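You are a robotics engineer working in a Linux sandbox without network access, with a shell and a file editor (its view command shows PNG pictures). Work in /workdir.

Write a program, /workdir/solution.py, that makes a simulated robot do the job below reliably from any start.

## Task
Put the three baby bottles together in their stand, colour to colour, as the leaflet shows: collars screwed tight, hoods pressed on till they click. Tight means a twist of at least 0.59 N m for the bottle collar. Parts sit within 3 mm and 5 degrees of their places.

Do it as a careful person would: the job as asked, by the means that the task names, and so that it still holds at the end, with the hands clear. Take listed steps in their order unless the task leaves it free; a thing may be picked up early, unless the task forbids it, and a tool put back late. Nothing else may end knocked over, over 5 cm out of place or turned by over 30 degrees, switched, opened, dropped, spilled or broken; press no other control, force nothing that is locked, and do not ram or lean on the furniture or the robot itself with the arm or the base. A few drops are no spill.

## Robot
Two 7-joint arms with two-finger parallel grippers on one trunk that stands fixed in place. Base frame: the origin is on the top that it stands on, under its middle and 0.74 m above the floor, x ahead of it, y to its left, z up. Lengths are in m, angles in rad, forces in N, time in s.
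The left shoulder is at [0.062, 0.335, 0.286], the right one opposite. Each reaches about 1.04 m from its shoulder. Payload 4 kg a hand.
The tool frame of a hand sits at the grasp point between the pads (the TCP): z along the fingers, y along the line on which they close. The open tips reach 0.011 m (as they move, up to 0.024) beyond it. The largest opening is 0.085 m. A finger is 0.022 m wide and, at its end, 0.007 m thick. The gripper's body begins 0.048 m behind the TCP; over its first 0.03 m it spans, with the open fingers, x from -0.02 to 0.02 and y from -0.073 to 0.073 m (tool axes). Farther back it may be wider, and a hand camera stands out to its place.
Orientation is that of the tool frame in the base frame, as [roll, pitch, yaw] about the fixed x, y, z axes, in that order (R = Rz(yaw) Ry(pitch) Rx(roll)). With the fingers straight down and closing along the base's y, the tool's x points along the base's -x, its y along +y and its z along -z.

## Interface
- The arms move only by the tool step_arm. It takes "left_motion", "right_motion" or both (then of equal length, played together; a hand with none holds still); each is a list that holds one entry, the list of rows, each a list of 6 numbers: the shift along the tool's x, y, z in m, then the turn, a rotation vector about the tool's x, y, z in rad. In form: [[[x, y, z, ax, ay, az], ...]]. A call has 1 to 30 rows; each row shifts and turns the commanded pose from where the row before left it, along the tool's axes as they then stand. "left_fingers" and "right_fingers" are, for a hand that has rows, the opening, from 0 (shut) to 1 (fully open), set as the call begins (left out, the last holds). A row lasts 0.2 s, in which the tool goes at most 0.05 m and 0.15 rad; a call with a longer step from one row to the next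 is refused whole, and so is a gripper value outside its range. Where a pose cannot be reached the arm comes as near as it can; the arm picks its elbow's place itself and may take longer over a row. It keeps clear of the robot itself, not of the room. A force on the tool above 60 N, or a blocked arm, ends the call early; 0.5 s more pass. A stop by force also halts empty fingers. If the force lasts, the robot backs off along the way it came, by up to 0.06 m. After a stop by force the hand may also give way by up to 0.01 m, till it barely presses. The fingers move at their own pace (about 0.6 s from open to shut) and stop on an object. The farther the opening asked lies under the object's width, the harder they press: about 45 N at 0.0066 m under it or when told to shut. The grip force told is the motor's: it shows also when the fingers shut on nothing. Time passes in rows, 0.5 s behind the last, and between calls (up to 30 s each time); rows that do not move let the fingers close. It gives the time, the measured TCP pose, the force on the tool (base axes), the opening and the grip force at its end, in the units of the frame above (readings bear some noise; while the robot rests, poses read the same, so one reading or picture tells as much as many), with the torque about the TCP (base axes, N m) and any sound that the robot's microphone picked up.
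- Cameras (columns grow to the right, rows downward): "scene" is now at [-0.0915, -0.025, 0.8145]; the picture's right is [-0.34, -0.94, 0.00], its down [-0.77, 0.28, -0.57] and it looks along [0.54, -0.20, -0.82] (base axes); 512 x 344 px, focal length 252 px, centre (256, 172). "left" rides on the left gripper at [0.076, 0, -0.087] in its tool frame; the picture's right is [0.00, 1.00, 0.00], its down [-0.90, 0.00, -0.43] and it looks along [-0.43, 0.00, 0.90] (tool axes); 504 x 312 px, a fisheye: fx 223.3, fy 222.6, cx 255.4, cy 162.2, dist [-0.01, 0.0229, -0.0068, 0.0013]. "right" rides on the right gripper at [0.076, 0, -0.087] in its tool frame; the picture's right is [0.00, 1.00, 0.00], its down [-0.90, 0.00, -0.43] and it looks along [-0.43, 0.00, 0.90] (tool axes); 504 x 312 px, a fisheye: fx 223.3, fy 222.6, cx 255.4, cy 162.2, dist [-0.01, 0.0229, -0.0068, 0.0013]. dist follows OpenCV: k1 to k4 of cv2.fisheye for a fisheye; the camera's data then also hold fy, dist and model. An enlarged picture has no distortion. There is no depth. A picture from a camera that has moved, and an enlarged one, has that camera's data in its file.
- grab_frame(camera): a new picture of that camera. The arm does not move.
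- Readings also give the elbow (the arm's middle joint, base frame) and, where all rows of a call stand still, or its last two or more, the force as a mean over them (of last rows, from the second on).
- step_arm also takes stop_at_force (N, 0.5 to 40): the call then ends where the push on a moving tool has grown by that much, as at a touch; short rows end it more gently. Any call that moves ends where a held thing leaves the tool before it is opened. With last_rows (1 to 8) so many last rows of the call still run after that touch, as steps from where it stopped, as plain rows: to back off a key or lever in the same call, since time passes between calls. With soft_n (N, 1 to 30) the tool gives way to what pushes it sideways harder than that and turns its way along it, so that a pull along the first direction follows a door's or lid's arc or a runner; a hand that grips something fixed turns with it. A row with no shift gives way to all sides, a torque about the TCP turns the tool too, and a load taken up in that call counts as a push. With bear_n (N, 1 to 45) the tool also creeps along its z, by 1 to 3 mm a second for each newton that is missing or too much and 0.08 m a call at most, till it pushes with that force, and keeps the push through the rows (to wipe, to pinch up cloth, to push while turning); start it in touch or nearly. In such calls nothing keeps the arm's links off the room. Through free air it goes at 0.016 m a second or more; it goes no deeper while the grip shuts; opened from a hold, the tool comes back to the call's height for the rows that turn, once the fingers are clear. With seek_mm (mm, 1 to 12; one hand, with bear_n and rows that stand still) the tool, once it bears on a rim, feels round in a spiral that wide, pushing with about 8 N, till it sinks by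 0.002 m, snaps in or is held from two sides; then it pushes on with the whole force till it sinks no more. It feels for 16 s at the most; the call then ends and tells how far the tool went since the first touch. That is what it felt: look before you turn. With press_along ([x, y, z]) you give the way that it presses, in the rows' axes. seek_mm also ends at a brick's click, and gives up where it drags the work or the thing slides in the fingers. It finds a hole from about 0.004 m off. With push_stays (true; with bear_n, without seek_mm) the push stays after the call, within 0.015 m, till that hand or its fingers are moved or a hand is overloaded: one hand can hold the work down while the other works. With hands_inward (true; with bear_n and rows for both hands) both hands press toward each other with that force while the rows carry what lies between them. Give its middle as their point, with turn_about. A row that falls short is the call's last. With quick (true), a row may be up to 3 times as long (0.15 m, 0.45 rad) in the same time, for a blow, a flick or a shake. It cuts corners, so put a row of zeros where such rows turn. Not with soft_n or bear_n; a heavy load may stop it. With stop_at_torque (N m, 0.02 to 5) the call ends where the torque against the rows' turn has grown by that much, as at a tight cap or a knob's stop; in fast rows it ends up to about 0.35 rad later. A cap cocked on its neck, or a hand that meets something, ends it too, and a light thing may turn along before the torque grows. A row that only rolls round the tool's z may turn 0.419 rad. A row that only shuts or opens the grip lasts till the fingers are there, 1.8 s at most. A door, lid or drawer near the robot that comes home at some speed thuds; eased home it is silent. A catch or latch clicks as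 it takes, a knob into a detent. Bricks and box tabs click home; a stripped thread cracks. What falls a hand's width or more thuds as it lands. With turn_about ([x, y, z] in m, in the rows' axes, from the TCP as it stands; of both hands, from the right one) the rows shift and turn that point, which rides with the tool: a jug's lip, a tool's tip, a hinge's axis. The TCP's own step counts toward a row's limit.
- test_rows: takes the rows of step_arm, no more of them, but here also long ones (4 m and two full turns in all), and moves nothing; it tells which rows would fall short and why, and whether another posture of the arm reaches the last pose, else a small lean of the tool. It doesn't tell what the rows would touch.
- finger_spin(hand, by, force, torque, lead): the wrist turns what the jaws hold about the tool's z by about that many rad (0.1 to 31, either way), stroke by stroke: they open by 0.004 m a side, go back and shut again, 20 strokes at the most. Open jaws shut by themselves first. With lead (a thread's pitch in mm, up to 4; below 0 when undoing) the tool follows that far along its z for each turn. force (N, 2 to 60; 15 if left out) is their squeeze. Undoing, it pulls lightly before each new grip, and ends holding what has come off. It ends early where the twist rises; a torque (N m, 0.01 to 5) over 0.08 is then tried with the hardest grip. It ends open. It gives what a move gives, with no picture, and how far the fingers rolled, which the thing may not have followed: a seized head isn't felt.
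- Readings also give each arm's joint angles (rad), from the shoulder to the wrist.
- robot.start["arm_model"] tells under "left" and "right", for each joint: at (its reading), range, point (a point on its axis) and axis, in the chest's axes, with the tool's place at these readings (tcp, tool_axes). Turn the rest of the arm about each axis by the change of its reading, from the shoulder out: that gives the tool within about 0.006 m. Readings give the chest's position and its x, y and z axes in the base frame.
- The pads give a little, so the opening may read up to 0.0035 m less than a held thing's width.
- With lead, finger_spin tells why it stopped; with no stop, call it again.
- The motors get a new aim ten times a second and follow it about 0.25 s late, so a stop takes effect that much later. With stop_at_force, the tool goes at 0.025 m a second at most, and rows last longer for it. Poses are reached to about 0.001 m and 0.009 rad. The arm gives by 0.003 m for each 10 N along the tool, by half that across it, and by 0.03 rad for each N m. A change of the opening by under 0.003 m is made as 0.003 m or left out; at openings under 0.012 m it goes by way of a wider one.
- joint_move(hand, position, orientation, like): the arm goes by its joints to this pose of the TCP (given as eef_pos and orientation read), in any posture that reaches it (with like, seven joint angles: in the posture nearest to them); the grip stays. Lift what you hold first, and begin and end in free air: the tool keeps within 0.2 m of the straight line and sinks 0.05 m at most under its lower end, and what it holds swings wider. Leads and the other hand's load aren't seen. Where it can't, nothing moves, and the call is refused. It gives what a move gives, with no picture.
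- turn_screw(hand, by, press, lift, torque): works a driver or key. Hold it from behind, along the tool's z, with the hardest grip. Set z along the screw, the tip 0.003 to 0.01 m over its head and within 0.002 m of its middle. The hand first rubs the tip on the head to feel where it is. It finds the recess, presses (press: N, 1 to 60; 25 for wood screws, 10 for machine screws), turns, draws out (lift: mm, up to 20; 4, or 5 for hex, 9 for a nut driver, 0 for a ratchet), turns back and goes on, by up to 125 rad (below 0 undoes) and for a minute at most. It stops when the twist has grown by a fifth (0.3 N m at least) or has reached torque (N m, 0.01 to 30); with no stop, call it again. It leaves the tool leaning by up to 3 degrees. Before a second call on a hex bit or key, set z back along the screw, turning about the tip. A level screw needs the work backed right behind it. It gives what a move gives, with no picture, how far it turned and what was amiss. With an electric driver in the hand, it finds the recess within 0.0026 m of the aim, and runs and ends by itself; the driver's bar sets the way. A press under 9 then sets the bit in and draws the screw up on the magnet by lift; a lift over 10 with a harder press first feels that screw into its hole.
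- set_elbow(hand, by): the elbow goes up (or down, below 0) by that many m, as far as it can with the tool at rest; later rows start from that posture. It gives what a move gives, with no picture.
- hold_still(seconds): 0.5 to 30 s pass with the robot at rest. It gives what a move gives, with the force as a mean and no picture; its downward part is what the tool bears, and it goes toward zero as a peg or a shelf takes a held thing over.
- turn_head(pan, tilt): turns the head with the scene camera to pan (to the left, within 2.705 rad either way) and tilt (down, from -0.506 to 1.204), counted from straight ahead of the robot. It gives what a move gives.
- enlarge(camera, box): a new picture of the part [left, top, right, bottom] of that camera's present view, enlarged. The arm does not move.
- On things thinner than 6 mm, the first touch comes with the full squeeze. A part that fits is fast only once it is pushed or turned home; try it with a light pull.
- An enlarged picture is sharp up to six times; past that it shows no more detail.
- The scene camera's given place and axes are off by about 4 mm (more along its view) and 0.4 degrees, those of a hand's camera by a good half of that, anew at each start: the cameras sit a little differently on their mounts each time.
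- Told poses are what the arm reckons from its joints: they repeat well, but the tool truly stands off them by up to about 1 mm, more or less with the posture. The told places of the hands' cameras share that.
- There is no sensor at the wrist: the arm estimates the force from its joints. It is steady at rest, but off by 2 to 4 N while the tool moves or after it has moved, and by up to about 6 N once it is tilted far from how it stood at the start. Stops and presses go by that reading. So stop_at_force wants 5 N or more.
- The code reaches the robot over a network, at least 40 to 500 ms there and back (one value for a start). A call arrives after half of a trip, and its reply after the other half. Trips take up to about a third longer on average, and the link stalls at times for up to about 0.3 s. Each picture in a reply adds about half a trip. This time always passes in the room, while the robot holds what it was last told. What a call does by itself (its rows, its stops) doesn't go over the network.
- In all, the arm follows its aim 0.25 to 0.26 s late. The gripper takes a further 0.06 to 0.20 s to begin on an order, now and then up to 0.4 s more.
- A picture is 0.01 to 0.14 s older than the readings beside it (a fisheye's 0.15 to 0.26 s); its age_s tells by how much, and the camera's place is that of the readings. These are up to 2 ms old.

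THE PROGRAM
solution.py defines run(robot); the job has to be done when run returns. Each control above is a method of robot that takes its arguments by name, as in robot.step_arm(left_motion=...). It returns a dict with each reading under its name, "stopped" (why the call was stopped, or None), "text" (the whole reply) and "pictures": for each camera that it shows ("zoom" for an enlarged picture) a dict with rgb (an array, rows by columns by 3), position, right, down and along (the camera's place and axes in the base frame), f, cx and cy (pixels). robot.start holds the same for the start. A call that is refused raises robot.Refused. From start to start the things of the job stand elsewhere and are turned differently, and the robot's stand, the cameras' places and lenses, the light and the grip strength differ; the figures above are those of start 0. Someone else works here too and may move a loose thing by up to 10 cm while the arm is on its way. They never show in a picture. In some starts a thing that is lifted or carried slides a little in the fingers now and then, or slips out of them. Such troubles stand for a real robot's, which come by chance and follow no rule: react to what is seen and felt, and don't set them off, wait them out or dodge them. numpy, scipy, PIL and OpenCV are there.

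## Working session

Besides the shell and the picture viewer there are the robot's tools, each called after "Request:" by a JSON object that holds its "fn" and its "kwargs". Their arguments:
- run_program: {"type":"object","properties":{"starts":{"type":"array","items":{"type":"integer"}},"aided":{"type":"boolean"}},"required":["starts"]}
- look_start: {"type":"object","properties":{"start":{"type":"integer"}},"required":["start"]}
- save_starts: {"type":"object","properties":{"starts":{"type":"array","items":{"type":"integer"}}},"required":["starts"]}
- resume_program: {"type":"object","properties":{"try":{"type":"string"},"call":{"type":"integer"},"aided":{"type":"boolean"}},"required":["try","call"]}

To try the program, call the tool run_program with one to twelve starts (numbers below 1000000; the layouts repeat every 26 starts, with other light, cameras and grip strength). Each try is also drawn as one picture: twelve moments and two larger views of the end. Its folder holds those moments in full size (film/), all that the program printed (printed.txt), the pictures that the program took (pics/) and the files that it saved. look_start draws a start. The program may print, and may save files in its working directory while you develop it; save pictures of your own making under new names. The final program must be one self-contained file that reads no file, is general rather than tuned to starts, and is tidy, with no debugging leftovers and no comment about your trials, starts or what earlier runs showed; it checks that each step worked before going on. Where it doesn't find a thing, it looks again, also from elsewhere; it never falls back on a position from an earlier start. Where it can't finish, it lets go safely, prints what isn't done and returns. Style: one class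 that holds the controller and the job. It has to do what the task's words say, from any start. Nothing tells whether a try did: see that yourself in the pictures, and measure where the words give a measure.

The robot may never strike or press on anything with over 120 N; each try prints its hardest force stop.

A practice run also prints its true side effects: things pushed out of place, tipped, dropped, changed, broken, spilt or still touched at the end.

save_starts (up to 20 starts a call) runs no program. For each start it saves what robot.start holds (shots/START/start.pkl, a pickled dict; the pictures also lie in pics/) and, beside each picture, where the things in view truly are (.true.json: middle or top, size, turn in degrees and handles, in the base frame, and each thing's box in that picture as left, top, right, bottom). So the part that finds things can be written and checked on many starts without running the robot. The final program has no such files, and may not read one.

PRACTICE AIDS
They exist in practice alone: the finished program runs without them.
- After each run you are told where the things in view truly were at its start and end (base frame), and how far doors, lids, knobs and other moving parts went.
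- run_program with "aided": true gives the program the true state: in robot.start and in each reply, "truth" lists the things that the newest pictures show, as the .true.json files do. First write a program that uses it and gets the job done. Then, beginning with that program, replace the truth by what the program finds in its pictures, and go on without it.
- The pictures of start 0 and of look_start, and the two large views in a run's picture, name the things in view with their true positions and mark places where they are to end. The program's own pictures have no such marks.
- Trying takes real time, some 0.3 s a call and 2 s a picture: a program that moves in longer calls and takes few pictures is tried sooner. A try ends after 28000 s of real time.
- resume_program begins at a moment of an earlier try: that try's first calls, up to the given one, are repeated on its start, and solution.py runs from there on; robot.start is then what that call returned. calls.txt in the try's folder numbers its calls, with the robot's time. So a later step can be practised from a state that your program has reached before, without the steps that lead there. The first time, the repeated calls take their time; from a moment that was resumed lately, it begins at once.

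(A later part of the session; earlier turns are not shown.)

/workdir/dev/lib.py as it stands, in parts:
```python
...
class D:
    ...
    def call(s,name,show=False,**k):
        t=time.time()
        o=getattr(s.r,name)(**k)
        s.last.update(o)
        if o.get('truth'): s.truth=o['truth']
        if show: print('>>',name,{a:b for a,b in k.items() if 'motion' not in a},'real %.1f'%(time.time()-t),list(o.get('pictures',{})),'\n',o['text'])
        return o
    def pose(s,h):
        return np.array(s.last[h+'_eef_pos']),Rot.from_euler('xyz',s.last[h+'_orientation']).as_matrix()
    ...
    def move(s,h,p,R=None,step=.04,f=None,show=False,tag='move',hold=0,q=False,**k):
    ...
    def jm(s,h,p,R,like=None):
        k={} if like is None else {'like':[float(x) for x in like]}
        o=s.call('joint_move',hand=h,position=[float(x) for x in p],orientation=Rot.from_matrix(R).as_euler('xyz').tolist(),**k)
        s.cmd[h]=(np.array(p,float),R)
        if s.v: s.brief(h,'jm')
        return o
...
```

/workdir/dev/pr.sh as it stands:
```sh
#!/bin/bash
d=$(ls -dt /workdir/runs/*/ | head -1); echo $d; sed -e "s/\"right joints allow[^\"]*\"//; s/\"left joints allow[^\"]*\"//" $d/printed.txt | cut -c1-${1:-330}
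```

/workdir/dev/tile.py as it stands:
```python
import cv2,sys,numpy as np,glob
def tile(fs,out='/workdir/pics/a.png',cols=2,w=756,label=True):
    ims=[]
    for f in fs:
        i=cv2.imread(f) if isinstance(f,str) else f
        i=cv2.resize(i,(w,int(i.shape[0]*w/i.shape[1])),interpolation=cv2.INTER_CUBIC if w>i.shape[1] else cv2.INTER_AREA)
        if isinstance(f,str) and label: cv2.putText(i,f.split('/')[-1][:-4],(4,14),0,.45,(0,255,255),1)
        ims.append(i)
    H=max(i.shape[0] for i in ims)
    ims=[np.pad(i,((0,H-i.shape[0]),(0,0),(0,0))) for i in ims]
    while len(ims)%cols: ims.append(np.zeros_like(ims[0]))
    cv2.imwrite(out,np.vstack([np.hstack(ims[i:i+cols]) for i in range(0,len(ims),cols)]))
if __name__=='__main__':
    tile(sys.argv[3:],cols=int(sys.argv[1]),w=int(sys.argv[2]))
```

```bash
cd /workdir; dev/pr.sh 230| head -15; d=$(ls -dt runs/*/ | head -1); python3 dev/tile.py 3 500 $d/pics/*zoom.png
```

```text
/workdir/runs/016_start8/
[0.4631, -0.1311, 0.1578] [1.3, -0.4, 4.3] [] ['chest position: [0.0, 0.0, 0.286]', 'chest axes: [[1.0, 0.0, 0.0001], [0.0, 1.0, 0.0], [-0.0001, 0.0, 1.0]]', 'head pan, tilt: [-0.552, 0.991]']
[0.4631, -0.131, 0.1577] [0.9, -1.1, 8.8] [] ['chest position: [0.0, 0.0, 0.286]', 'chest axes: [[1.0, 0.0, 0.0001], [0.0, 1.0, 0.0], [-0.0001, 0.0, 1.0]]', 'head pan, tilt: [-0.552, 0.991]']
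[0.4632, -0.1309, 0.1576] [0.8, -1.5, 11.3] [] ['chest position: [0.0, 0.0, 0.286]', 'chest axes: [[1.0, 0.0, 0.0001], [0.0, 1.0, 0.0], [-0.0001, 0.0, 1.0]]', 'head pan, tilt: [-0.552, 0.991]']
[0.4634, -0.1311, 0.1569] [0.1, -2.3, 14.3] [] ['chest position: [0.0, 0.0, 0.286]', 'chest axes: [[1.0, 0.0, 0.0002], [0.0, 1.0, -0.0001], [-0.0002, 0.0001, 1.0]]', 'head pan, tilt: [-0.552, 0.991]']
[0.4636, -0.1313, 0.1525] [-0.2, -1.6, 11.9] ['heard'] ['chest position: [0.0, 0.0, 0.286]', 'chest axes: [[1.0, 0.0, 0.0001], [0.0, 1.0, 0.0], [-0.0001, 0.0, 1.0]]', 'head pan, tilt: [-0.552, 0.991]', 'heard: snap']
[0.4635, -0.1316, 0.1524] [-0.6, -1.7, 14.1] [] ['chest position: [0.0, 0.0, 0.286]', 'chest axes: [[1.0, 0.0, 0.0002], [0.0, 1.0, -0.0001], [-0.0002, 0.0001, 1.0]]', 'head pan, tilt: [-0.552, 0.991]']
[0.4637, -0.1313, 0.1525] [-1.5, -2.7, 18.8] [] ['chest position: [-0.0001, 0.0, 0.286]', 'chest axes: [[1.0, 0.0, 0.0003], [0.0, 1.0, -0.0001], [-0.0003, 0.0001, 1.0]]', 'head pan, tilt: [-0.552, 0.991]']
[0.4633, -0.1314, 0.1524] [-1.8, -2.9, 22.1] [] ['chest position: [-0.0001, 0.0, 0.286]', 'chest axes: [[1.0, 0.0, 0.0003], [0.0, 1.0, -0.0001], [-0.0003, 0.0001, 1.0]]', 'head pan, tilt: [-0.552, 0.991]']
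[0.4635, -0.1311, 0.1524] [-2.8, -4.3, 26.4] [] ['chest position: [-0.0001, 0.0, 0.286]', 'chest axes: [[1.0, 0.0, 0.0004], [0.0, 1.0, -0.0001], [-0.0004, 0.0001, 1.0]]', 'head pan, tilt: [-0.552, 0.991]']
[0.4633, -0.1314, 0.1523] [-2.1, -4.1, 30.0] [] ['chest position: [-0.0001, 0.0, 0.286]', 'chest axes: [[1.0, 0.0, 0.0004], [0.0, 1.0, -0.0001], [-0.0004, 0.0001, 1.0]]', 'head pan, tilt: [-0.552, 0.991]']
[0.4633, -0.1312, 0.1523] [-3.9, -5.3, 34.7] [] ['chest position: [-0.0001, 0.0, 0.286]', 'chest axes: [[1.0, 0.0, 0.0005], [0.0, 1.0, -0.0001], [-0.0005, 0.0001, 1.0]]', 'head pan, tilt: [-0.552, 0.991]']
[0.4632, -0.1311, 0.1494] [-2.7, -2.6, 31.8] [] ['chest position: [-0.0001, 0.0, 0.286]', 'chest axes: [[1.0, 0.0, 0.0004], [0.0, 1.0, -0.0001], [-0.0004, 0.0001, 1.0]]', 'head pan, tilt: [-0.552, 0.991]']
[0.4633, -0.1308, 0.1493] [-4.0, -4.2, 36.5] [] ['chest position: [-0.0001, 0.0, 0.286]', 'chest axes: [[1.0, 0.0, 0.0005], [0.0, 1.0, -0.0001], [-0.0005, 0.0001, 1.0]]', 'head pan, tilt: [-0.552, 0.991]']
[0.4633, -0.131, 0.1492] [-4.0, -3.6, 39.8] [] ['chest position: [-0.0001, 0.0, 0.286]', 'chest axes: [[1.0, 0.0, 0.0006], [0.0, 1.0, -0.0002], [-0.0006, 0.0002, 1.0]]', 'head pan, tilt: [-0.552, 0.991]']
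```

View /workdir/pics/a.png

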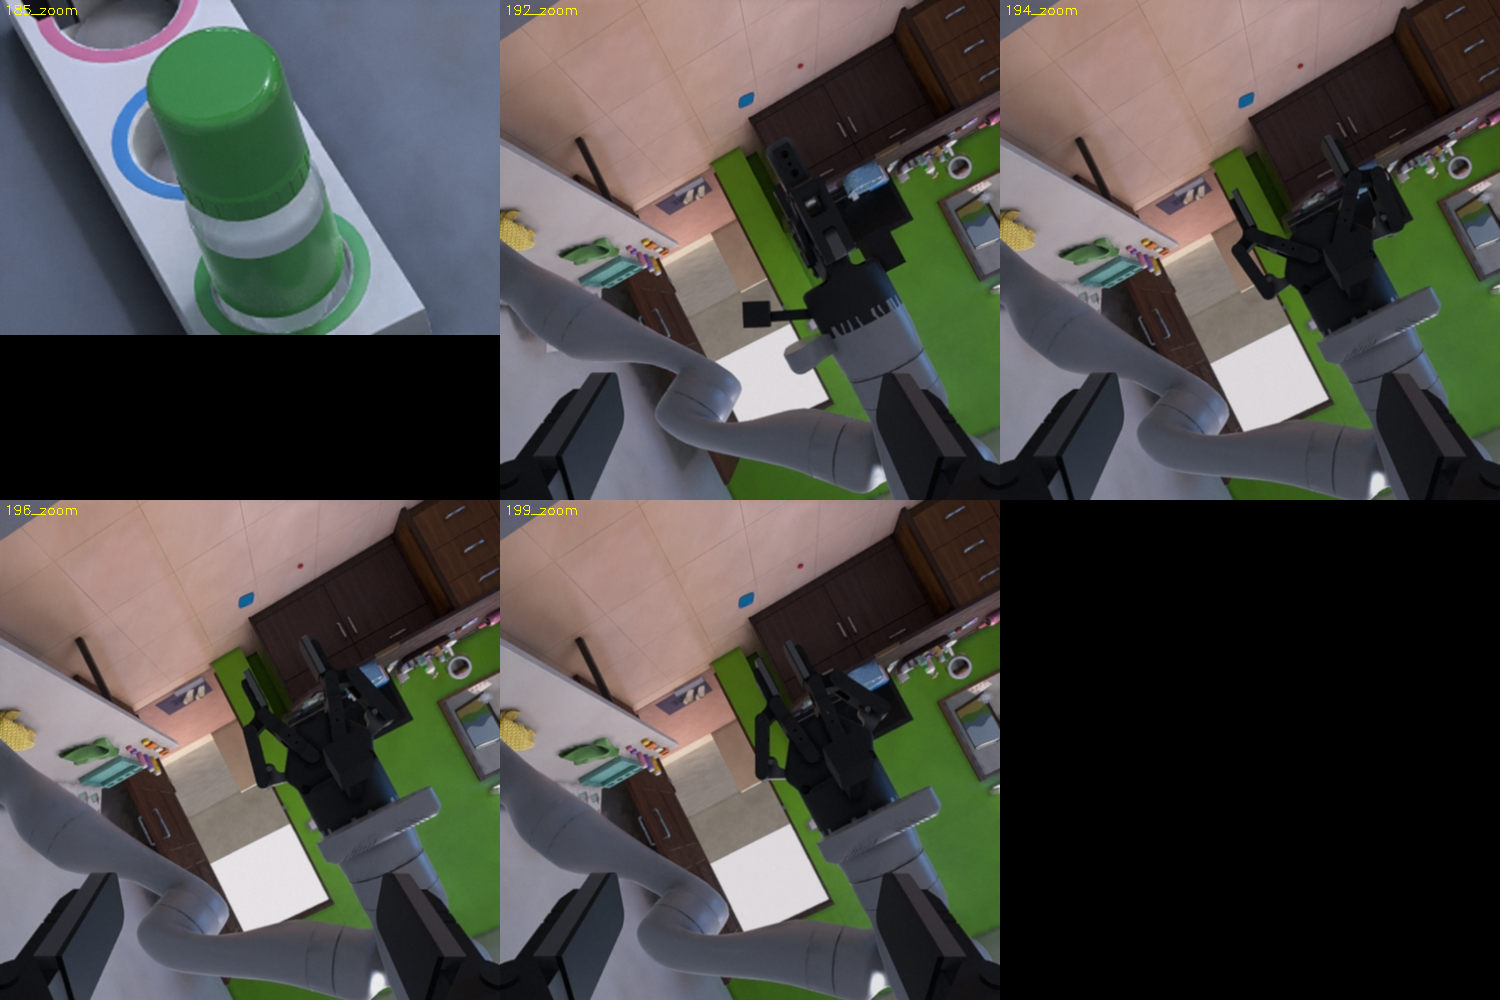

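```bash
cd /workdir
cat > dev/core.py <<'E'
import numpy as np
from scipy.spatial.transform import Rotation as Rot
UPPER,FORE,HAND=0.4208,0.3143,0.310
def frames(yaw,tilt):
    yaw,tilt=np.broadcast_arrays(yaw,tilt)
    c,s,ct,st=np.cos(yaw),np.sin(yaw),np.cos(tilt),np.sin(tilt)
    return np.stack([np.stack([c*ct,s*ct,st],-1),np.stack([s,-c,0*c],-1),np.stack([c*st,s*st,-ct],-1)],-1)
def fk(model,chest,q):
    p=np.array(model['tcp']);R=np.array(model['tool_axes']).T
    for i in range(6,-1,-1):
        a=np.array(model['axis'][i]);o=np.array(model['point'][i])
        T=Rot.from_rotvec(a/np.linalg.norm(a)*(q[i]-model['at'][i])).as_matrix()
        p=o+T@(p-o);R=T@R
    return p+chest,Rot.from_matrix(R).as_matrix()
E
cat > solution.py <<'E'
import sys,pickle; sys.path.insert(0,'/workdir/dev')
from lib import *
from core import *
def run(robot):
    d=D(robot); d.v=False; S=robot.start; chest=np.array(S['chest position']); out={'truth':S['truth'],'scene':[],'wrist':[]}
    M=S['arm_model']; sh={h:np.array(M[h]['point'][1])+chest for h in M}
    def posture(h,az,q):
        q=[az*M[h]['axis'][0][2]]+q
        p,R=fk(M[h],chest,q); d.jm(h,p,R,q); print(h,np.array(q),d.last[h+'_joint angles'],d.last[h+'_eef_pos'],d.last['t'])
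    AZ={}
    for h in M:
        v=d.pose(h)[0]-sh[h]; az=AZ[h]=np.arctan2(v[1],v[0])
        d.move(h,d.pose(h)[0]*[1,1,0]+[0,0,.36])
    for h in M:
        posture(h,AZ[h],[0,0,1.35,0,1.75,0]); posture(h,AZ[h],[-.2,0,.45,0,1.8,0])
    pan=S['head pan, tilt'][0]
    d.call('turn_head',pan=pan,tilt=1.05)
    out['full']=d.call('grab_frame',camera='scene')['pictures']['scene']
    for y in (0,105,210):
        for x in (0,156,312):
            out['scene'].append(d.call('enlarge',camera='scene',box=[x,y,x+200,y+134])['pictures']['zoom'])
    out['truth']=d.call('grab_frame',camera='scene')['truth']
    for h in M: out[h]=d.call('grab_frame',camera=h)['pictures'][h]
    pickle.dump(out,open('data.pkl','wb'))
E

```

```text
(no output)
```

Request:
{"fn": "run_program", "kwargs": {"starts": [7,11], "aided": true}}

```text
start 7: the program ran to its end; ended at 28 s after 20 calls; force stops 0; side effects: none; picture: runs/017_start7/film.png
truly, at the start (base frame, m): bottle stand middle [0.185, 0.34, 0.017], turned 90.0 degrees; baby bottle middle [0.079, 0.459, 0.055], turned 63.0 degrees; bottle teat middle [0.282, 0.4, 0.021], turned 109.0 degrees; baby bottle middle [0.178, 0.525, 0.055], turned -71.0 degrees; bottle teat middle [0.319, 0.493, 0.021], turned 60.0 degrees; baby bottle middle [0.175, 0.652, 0.055], turned 8.0 degrees; bottle teat middle [0.248, 0.529, 0.021], turned 23.0 degrees; bottle collar middle [0.373, 0.299, 0.009], turned 65.0 degrees; bottle hood middle [0.003, 0.126, 0.022], turned 108.0 degrees; bottle collar middle [0.105, 0.203, 0.009], turned 93.0 degrees; bottle hood middle [0.291, 0.194, 0.022], turned -151.0 degrees; bottle collar middle [0.332, 0.009, 0.009], turned -40.0 degrees; bottle hood middle [0.145,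 0.049, 0.022], turned -12.0 degrees
truly, at the end (base frame, m): bottle stand middle [0.185, 0.34, 0.017], turned 90.0 degrees; bottle teat middle [0.282, 0.4, 0.021], turned 109.0 degrees; baby bottle middle [0.178, 0.525, 0.055], turned -71.0 degrees; bottle teat middle [0.319, 0.493, 0.021], turned 60.0 degrees; baby bottle middle [0.175, 0.652, 0.055], turned 8.0 degrees; bottle teat middle [0.248, 0.529, 0.021], turned 23.0 degrees; bottle collar middle [0.373, 0.299, 0.009], turned 65.0 degrees; bottle hood middle [0.003, 0.126, 0.022], turned 108.0 degrees; bottle collar middle [0.105, 0.203, 0.009], turned 93.0 degrees; bottle hood middle [0.291, 0.194, 0.022], turned -151.0 degrees; bottle collar middle [0.332, 0.009, 0.009], turned -40.0 degrees; bottle hood middle [0.145, 0.049, 0.022], turned -12.0 degrees
left [-0.4262  0.      0.      1.35    0.      1.75    0.    ] [-0.206, -0.005, 0.22, 1.354, 0.0, 1.752, -0.003] [0.351, 0.4608, 0.4663] 10.1
left [-0.4262 -0.2     0.      0.45    0.      1.8     0.    ] [-0.377, -0.19, 0.002, 0.428, 0.042, 1.817, -0.009] [0.3055, 0.4397, 0.8608] 13.2
right [0.8544 0.     0.     1.35   0.     1.75   0.    ] [0.911, -0.005, 0.054, 1.354, 0.003, 1.747, -0.002] [0.2688, -0.0888, 0.4661] 20.6
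right [ 0.8544 -0.2     0.      0.45    0.      1.8     0.    ] [0.859, -0.19, 0.007, 0.429, -0.005, 1.815, 0.003] [0.2357, -0.1261, 0.8608] 23.7

start 11: the program ran to its end; ended at 25 s after 20 calls; force stops 0; side effects: none; picture: runs/017_start11/film.png
truly, at the start (base frame, m): bottle stand middle [0.373, -0.498, 0.017], turned 135.0 degrees; baby bottle middle [0.448, -0.42, 0.055], turned -28.0 degrees; bottle teat middle [0.149, -0.034, 0.021], turned 104.0 degrees; baby bottle middle [0.512, -0.339, 0.055], turned 164.0 degrees; bottle teat middle [0.413, -0.231, 0.021], turned 113.0 degrees; baby bottle middle [0.506, -0.485, 0.055], turned 176.0 degrees; bottle teat middle [0.271, -0.521, 0.021], turned -25.0 degrees; bottle collar middle [0.302, -0.125, 0.009], turned 19.0 degrees; bottle hood middle [0.24, -0.185, 0.022], turned -117.0 degrees; bottle collar middle [0.348, -0.332, 0.009], turned -87.0 degrees; bottle hood middle [0.229, 0.074, 0.022], turned 132.0 degrees; bottle collar middle [-0.069, -0.167, 0.009], turned 112.0 degrees; bottle hood middle [0.12, -0.155, 0.022], turned -79.0 degrees; bottle leaflet middle [0.541, -0.138, 0.133], turned -45.0 degrees
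truly, at the end (base frame, m): bottle stand middle [0.373, -0.498, 0.017], turned 135.0 degrees; baby bottle middle [0.448, -0.42, 0.055], turned -28.0 degrees; bottle teat middle [0.149, -0.034, 0.021], turned 104.0 degrees; baby bottle middle [0.512, -0.339, 0.055], turned 164.0 degrees; bottle teat middle [0.413, -0.231, 0.021], turned 113.0 degrees; baby bottle middle [0.506, -0.485, 0.055], turned 176.0 degrees; bottle teat middle [0.271, -0.521, 0.021], turned -25.0 degrees; bottle collar middle [0.302, -0.125, 0.009], turned 19.0 degrees; bottle hood middle [0.24, -0.185, 0.022], turned -117.0 degrees; bottle collar middle [0.348, -0.332, 0.009], turned -87.0 degrees; bottle hood middle [0.229, 0.074, 0.022], turned 132.0 degrees; bottle collar middle [-0.069, -0.167, 0.009], turned 112.0 degrees; bottle hood middle [0.12, -0.155, 0.022], turned -79.0 degrees
left [0.8079 0.     0.     1.35   0.     1.75   0.    ] [0.84, -0.002, 0.028, 1.353, 0.002, 1.749, -0.003] [0.2794, 0.0974, 0.4659] 9.3
left [ 0.8079 -0.2     0.      0.45    0.      1.8     0.    ] [0.789, -0.195, 0.003, 0.44, -0.021, 1.808, 0.007] [0.2449, 0.1347, 0.8602] 12.3
right [-0.657  0.     0.     1.35   0.     1.75   0.   ] [-0.545, -0.003, 0.11, 1.353, 0.002, 1.749, 0.0] [0.3141, -0.5237, 0.4664] 20.0
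right [-0.657 -0.2    0.     0.45   0.     1.8    0.   ] [-0.625, -0.197, -0.003, 0.445, 0.033, 1.803, -0.014] [0.2737, -0.4932, 0.8602] 23.0
```

```bash
cd /workdir; ls; echo; cat solution.py; echo; cat dev/lib.py; echo; cat dev/core.py; ls runs | tail -30
```

```text
dev
pics
runs
shots
solution.py
start0
tools_map.py
tools_sheet.py

import sys,pickle; sys.path.insert(0,'/workdir/dev')
from lib import *
from core import *
def run(robot):
    d=D(robot); d.v=False; S=robot.start; chest=np.array(S['chest position']); out={'truth':S['truth'],'scene':[],'wrist':[]}
    M=S['arm_model']; sh={h:np.array(M[h]['point'][1])+chest for h in M}
    def posture(h,az,q):
        q=[az*M[h]['axis'][0][2]]+q
        p,R=fk(M[h],chest,q); d.jm(h,p,R,q); print(h,np.array(q),d.last[h+'_joint angles'],d.last[h+'_eef_pos'],d.last['t'])
    AZ={}
    for h in M:
        v=d.pose(h)[0]-sh[h]; az=AZ[h]=np.arctan2(v[1],v[0])
        d.move(h,d.pose(h)[0]*[1,1,0]+[0,0,.36])
    for h in M:
        posture(h,AZ[h],[0,0,1.35,0,1.75,0]); posture(h,AZ[h],[-.2,0,.45,0,1.8,0])
    pan=S['head pan, tilt'][0]
    d.call('turn_head',pan=pan,tilt=1.05)
    out['full']=d.call('grab_frame',camera='scene')['pictures']['scene']
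    for y in (0,105,210):
        for x in (0,156,312):
            out['scene'].append(d.call('enlarge',camera='scene',box=[x,y,x+200,y+134])['pictures']['zoom'])
    out['truth']=d.call('grab_frame',camera='scene')['truth']
    for h in M: out[h]=d.call('grab_frame',camera=h)['pictures'][h]
    pickle.dump(out,open('data.pkl','wb'))

import numpy as np, time
from scipy.spatial.transform import Rotation as Rot
np.set_printoptions(precision=4, suppress=True, linewidth=160)
def down(yaw=0., tilt=0., head=0.):
    """fingers down; the camera side (tool x) points to azimuth yaw+pi; leaning so fingers point toward azimuth head by tilt"""
    R=Rot.from_euler('z',yaw).as_matrix()@np.diag([-1.,1,-1])
    ax=np.array([np.sin(head),-np.cos(head),0])
    return Rot.from_rotvec(ax*tilt).as_matrix()@R
class D:
    def __init__(s,robot,verbose=True):
        s.r=robot; s.last=dict(robot.start); s.truth=robot.start.get('truth'); s.v=verbose; s.cmd={}
    def call(s,name,show=False,**k):
        t=time.time()
        o=getattr(s.r,name)(**k)
        s.last.update(o)
        if o.get('truth'): s.truth=o['truth']
        if show: print('>>',name,{a:b for a,b in k.items() if 'motion' not in a},'real %.1f'%(time.time()-t),list(o.get('pictures',{})),'\n',o['text'])
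        return o
    def pose(s,h):
        return np.array(s.last[h+'_eef_pos']),Rot.from_euler('xyz',s.last[h+'_orientation']).as_matrix()
    def brief(s,h,tag=''):
        L=s.last
        print(tag,h,'t',L['t'],'p',L[h+'_eef_pos'],'o',L[h+'_orientation'],'F',L[h+'_wrist_force'],'T',L[h+'_ft_torque'],'w',L[h+'_gripper_width'],'gf',L[h+'_finger_force'],[l[:170] for l in L['text'].split('\n') if not l.startswith(('t:','left_','right_','chest','head')) and 'joints allow' not in l] or '')
    def rows(s,p0,R0,p,R,step=.04,rstep=.14):
        rv=Rot.from_matrix(R0.T@R).as_rotvec()
        n=max(1,int(np.ceil(max(np.linalg.norm(p-p0)/step,np.linalg.norm(rv)/rstep))))
        out=[];Rc=R0
        for i in range(n):
            out.append([*(Rc.T@(p-p0)/n),*(rv/n)]); Rc=Rc@Rot.from_rotvec(rv/n).as_matrix()
        return [[float(x) for x in r] for r in out]
    def move(s,h,p,R=None,step=.04,f=None,show=False,tag='move',hold=0,q=False,**k):
        p0,R0=s.cmd.get(h) or s.pose(h); p=np.array(p,float); R=R0 if R is None else R
        rows=s.rows(p0,R0,p,R,step)+[[0]*6]*hold
        if f is not None: k[h+'_fingers']=float(min(1,f/.085))
        for i in range(0,len(rows),30):
            o=s.call('step_arm',show=show,**{h+'_motion':[rows[i:i+30]]},**k)
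            if o['stopped']: break
        s.cmd[h]=(p,R)
        if o['stopped'] or 'out of reach' in o['text'] or 'bear_n' in k or 'soft_n' in k: s.cmd[h]=None
        if s.v and not (q and s.cmd[h]): s.brief(h,tag+' '+str(p))
        return o
    def grip(s,h,w,n=1,**k):
        o=s.call('step_arm',**{h+'_motion':[[[0]*6]*n],h+'_fingers':float(min(1,w/.085))},**k)
        if s.v: s.brief(h,'grip %.4f'%w)
        return o
    def things(s,name):
        T=s.truth['things'] if isinstance(s.truth,dict) else s.truth
        return [t for t in T if name in t['name']]
    def jm(s,h,p,R,like=None):
        k={} if like is None else {'like':[float(x) for x in like]}
        o=s.call('joint_move',hand=h,position=[float(x) for x in p],orientation=Rot.from_matrix(R).as_euler('xyz').tolist(),**k)
        s.cmd[h]=(np.array(p,float),R)
        if s.v: s.brief(h,'jm')
        return o
    def near(s,xy,r=.04,cam='scene',st=False):
        s.call('grab_frame',camera=cam)
        for t in s.things(''):
            if np.hypot(t['centre'][0]-xy[0],t['centre'][1]-xy[1])<r or ('stand' in t['name'] and st): print('    ',t['name'],t['centre'],t['yaw'],t['tilt'],t['foot_top_z'])
    def zoom(s,p,half=.06):
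        c=s.call('grab_frame',camera='scene')['pictures']['scene']
        v=np.array(p)-c['position'];z=v@c['along'];u=c['cx']+c['f']*(v@c['right'])/z;w=c['cy']+c['f']*(v@c['down'])/z;k=c['f']*half/z
        return s.call('enlarge',camera='scene',box=[int(u-1.5*k),int(w-k),int(u+1.5*k),int(w+k)])
    def yaws(s,xy,cam='scene'):
        s.call('grab_frame',camera=cam)
        print('     ',[(t['name'].split()[-1],t['centre'],t['yaw'],t['tilt']) for t in s.things('') if np.hypot(t['centre'][0]-xy[0],t['centre'][1]-xy[1])<.04 or 'stand' in t['name']])
    def step(s,h,rows,tag='step',f=None,**k):
        if f is not None: k[h+'_fingers']=float(min(1,f/.085))
        o=s.call('step_arm',**{h+'_motion':[[[float(x) for x in r] for r in rows]]},**k); s.cmd[h]=None
        if s.v: s.brief(h,tag)
        return o
    def rep(s,h,H,tag=''):
        s.call('grab_frame',camera=h); L=s.last
        T={t['name'].split()[-1]:t for t in s.things('') if np.hypot(t['centre'][0]-H[0],t['centre'][1]-H[1])<.04 or 'stand' in t['name']}
        p,R=s.pose(h)
        try: x='bottle %s %d tilt %d collar %s tilt %d rel %d stand %s %d %d'%(T['bottle']['centre'],T['bottle']['yaw'],T['bottle']['tilt'],T['collar']['centre'],T['collar']['tilt'],(T['collar']['yaw']-T['bottle']['yaw']+180)%360-180,T['stand']['centre'],T['stand']['yaw'],T['stand']['tilt'])
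        except KeyError: x=str(list(T))
        print(tag,p,'lean %.1f'%np.degrees(np.arccos(-R[2,2])),'F',L[h+'_wrist_force'],'T',L[h+'_ft_torque'],'Tax %.2f'%(-R[:,2]@L[h+'_ft_torque']),L[h+'_finger_force'],x,[l[:90] for l in L['text'].split('\n') if 'sound' in l or 'stop' in l or 'reach' in l] or '')

import numpy as np
from scipy.spatial.transform import Rotation as Rot
UPPER,FORE,HAND=0.4208,0.3143,0.310
def frames(yaw,tilt):
    yaw,tilt=np.broadcast_arrays(yaw,tilt)
    c,s,ct,st=np.cos(yaw),np.sin(yaw),np.cos(tilt),np.sin(tilt)
    return np.stack([np.stack([c*ct,s*ct,st],-1),np.stack([s,-c,0*c],-1),np.stack([c*st,s*st,-ct],-1)],-1)
def fk(model,chest,q):
    p=np.array(model['tcp']);R=np.array(model['tool_axes']).T
    for i in range(6,-1,-1):
        a=np.array(model['axis'][i]);o=np.array(model['point'][i])
        T=Rot.from_rotvec(a/np.linalg.norm(a)*(q[i]-model['at'][i])).as_matrix()
        p=o+T@(p-o);R=T@R
    return p+chest,Rot.from_matrix(R).as_matrix()
003_start6
004_start8
005_start8
006_start8
007_start8
008_start8
009_start8
010_start8
011_start8
012_start8
013_start8
014_start8
015_start8
016_start8
017_start11
017_start7
```

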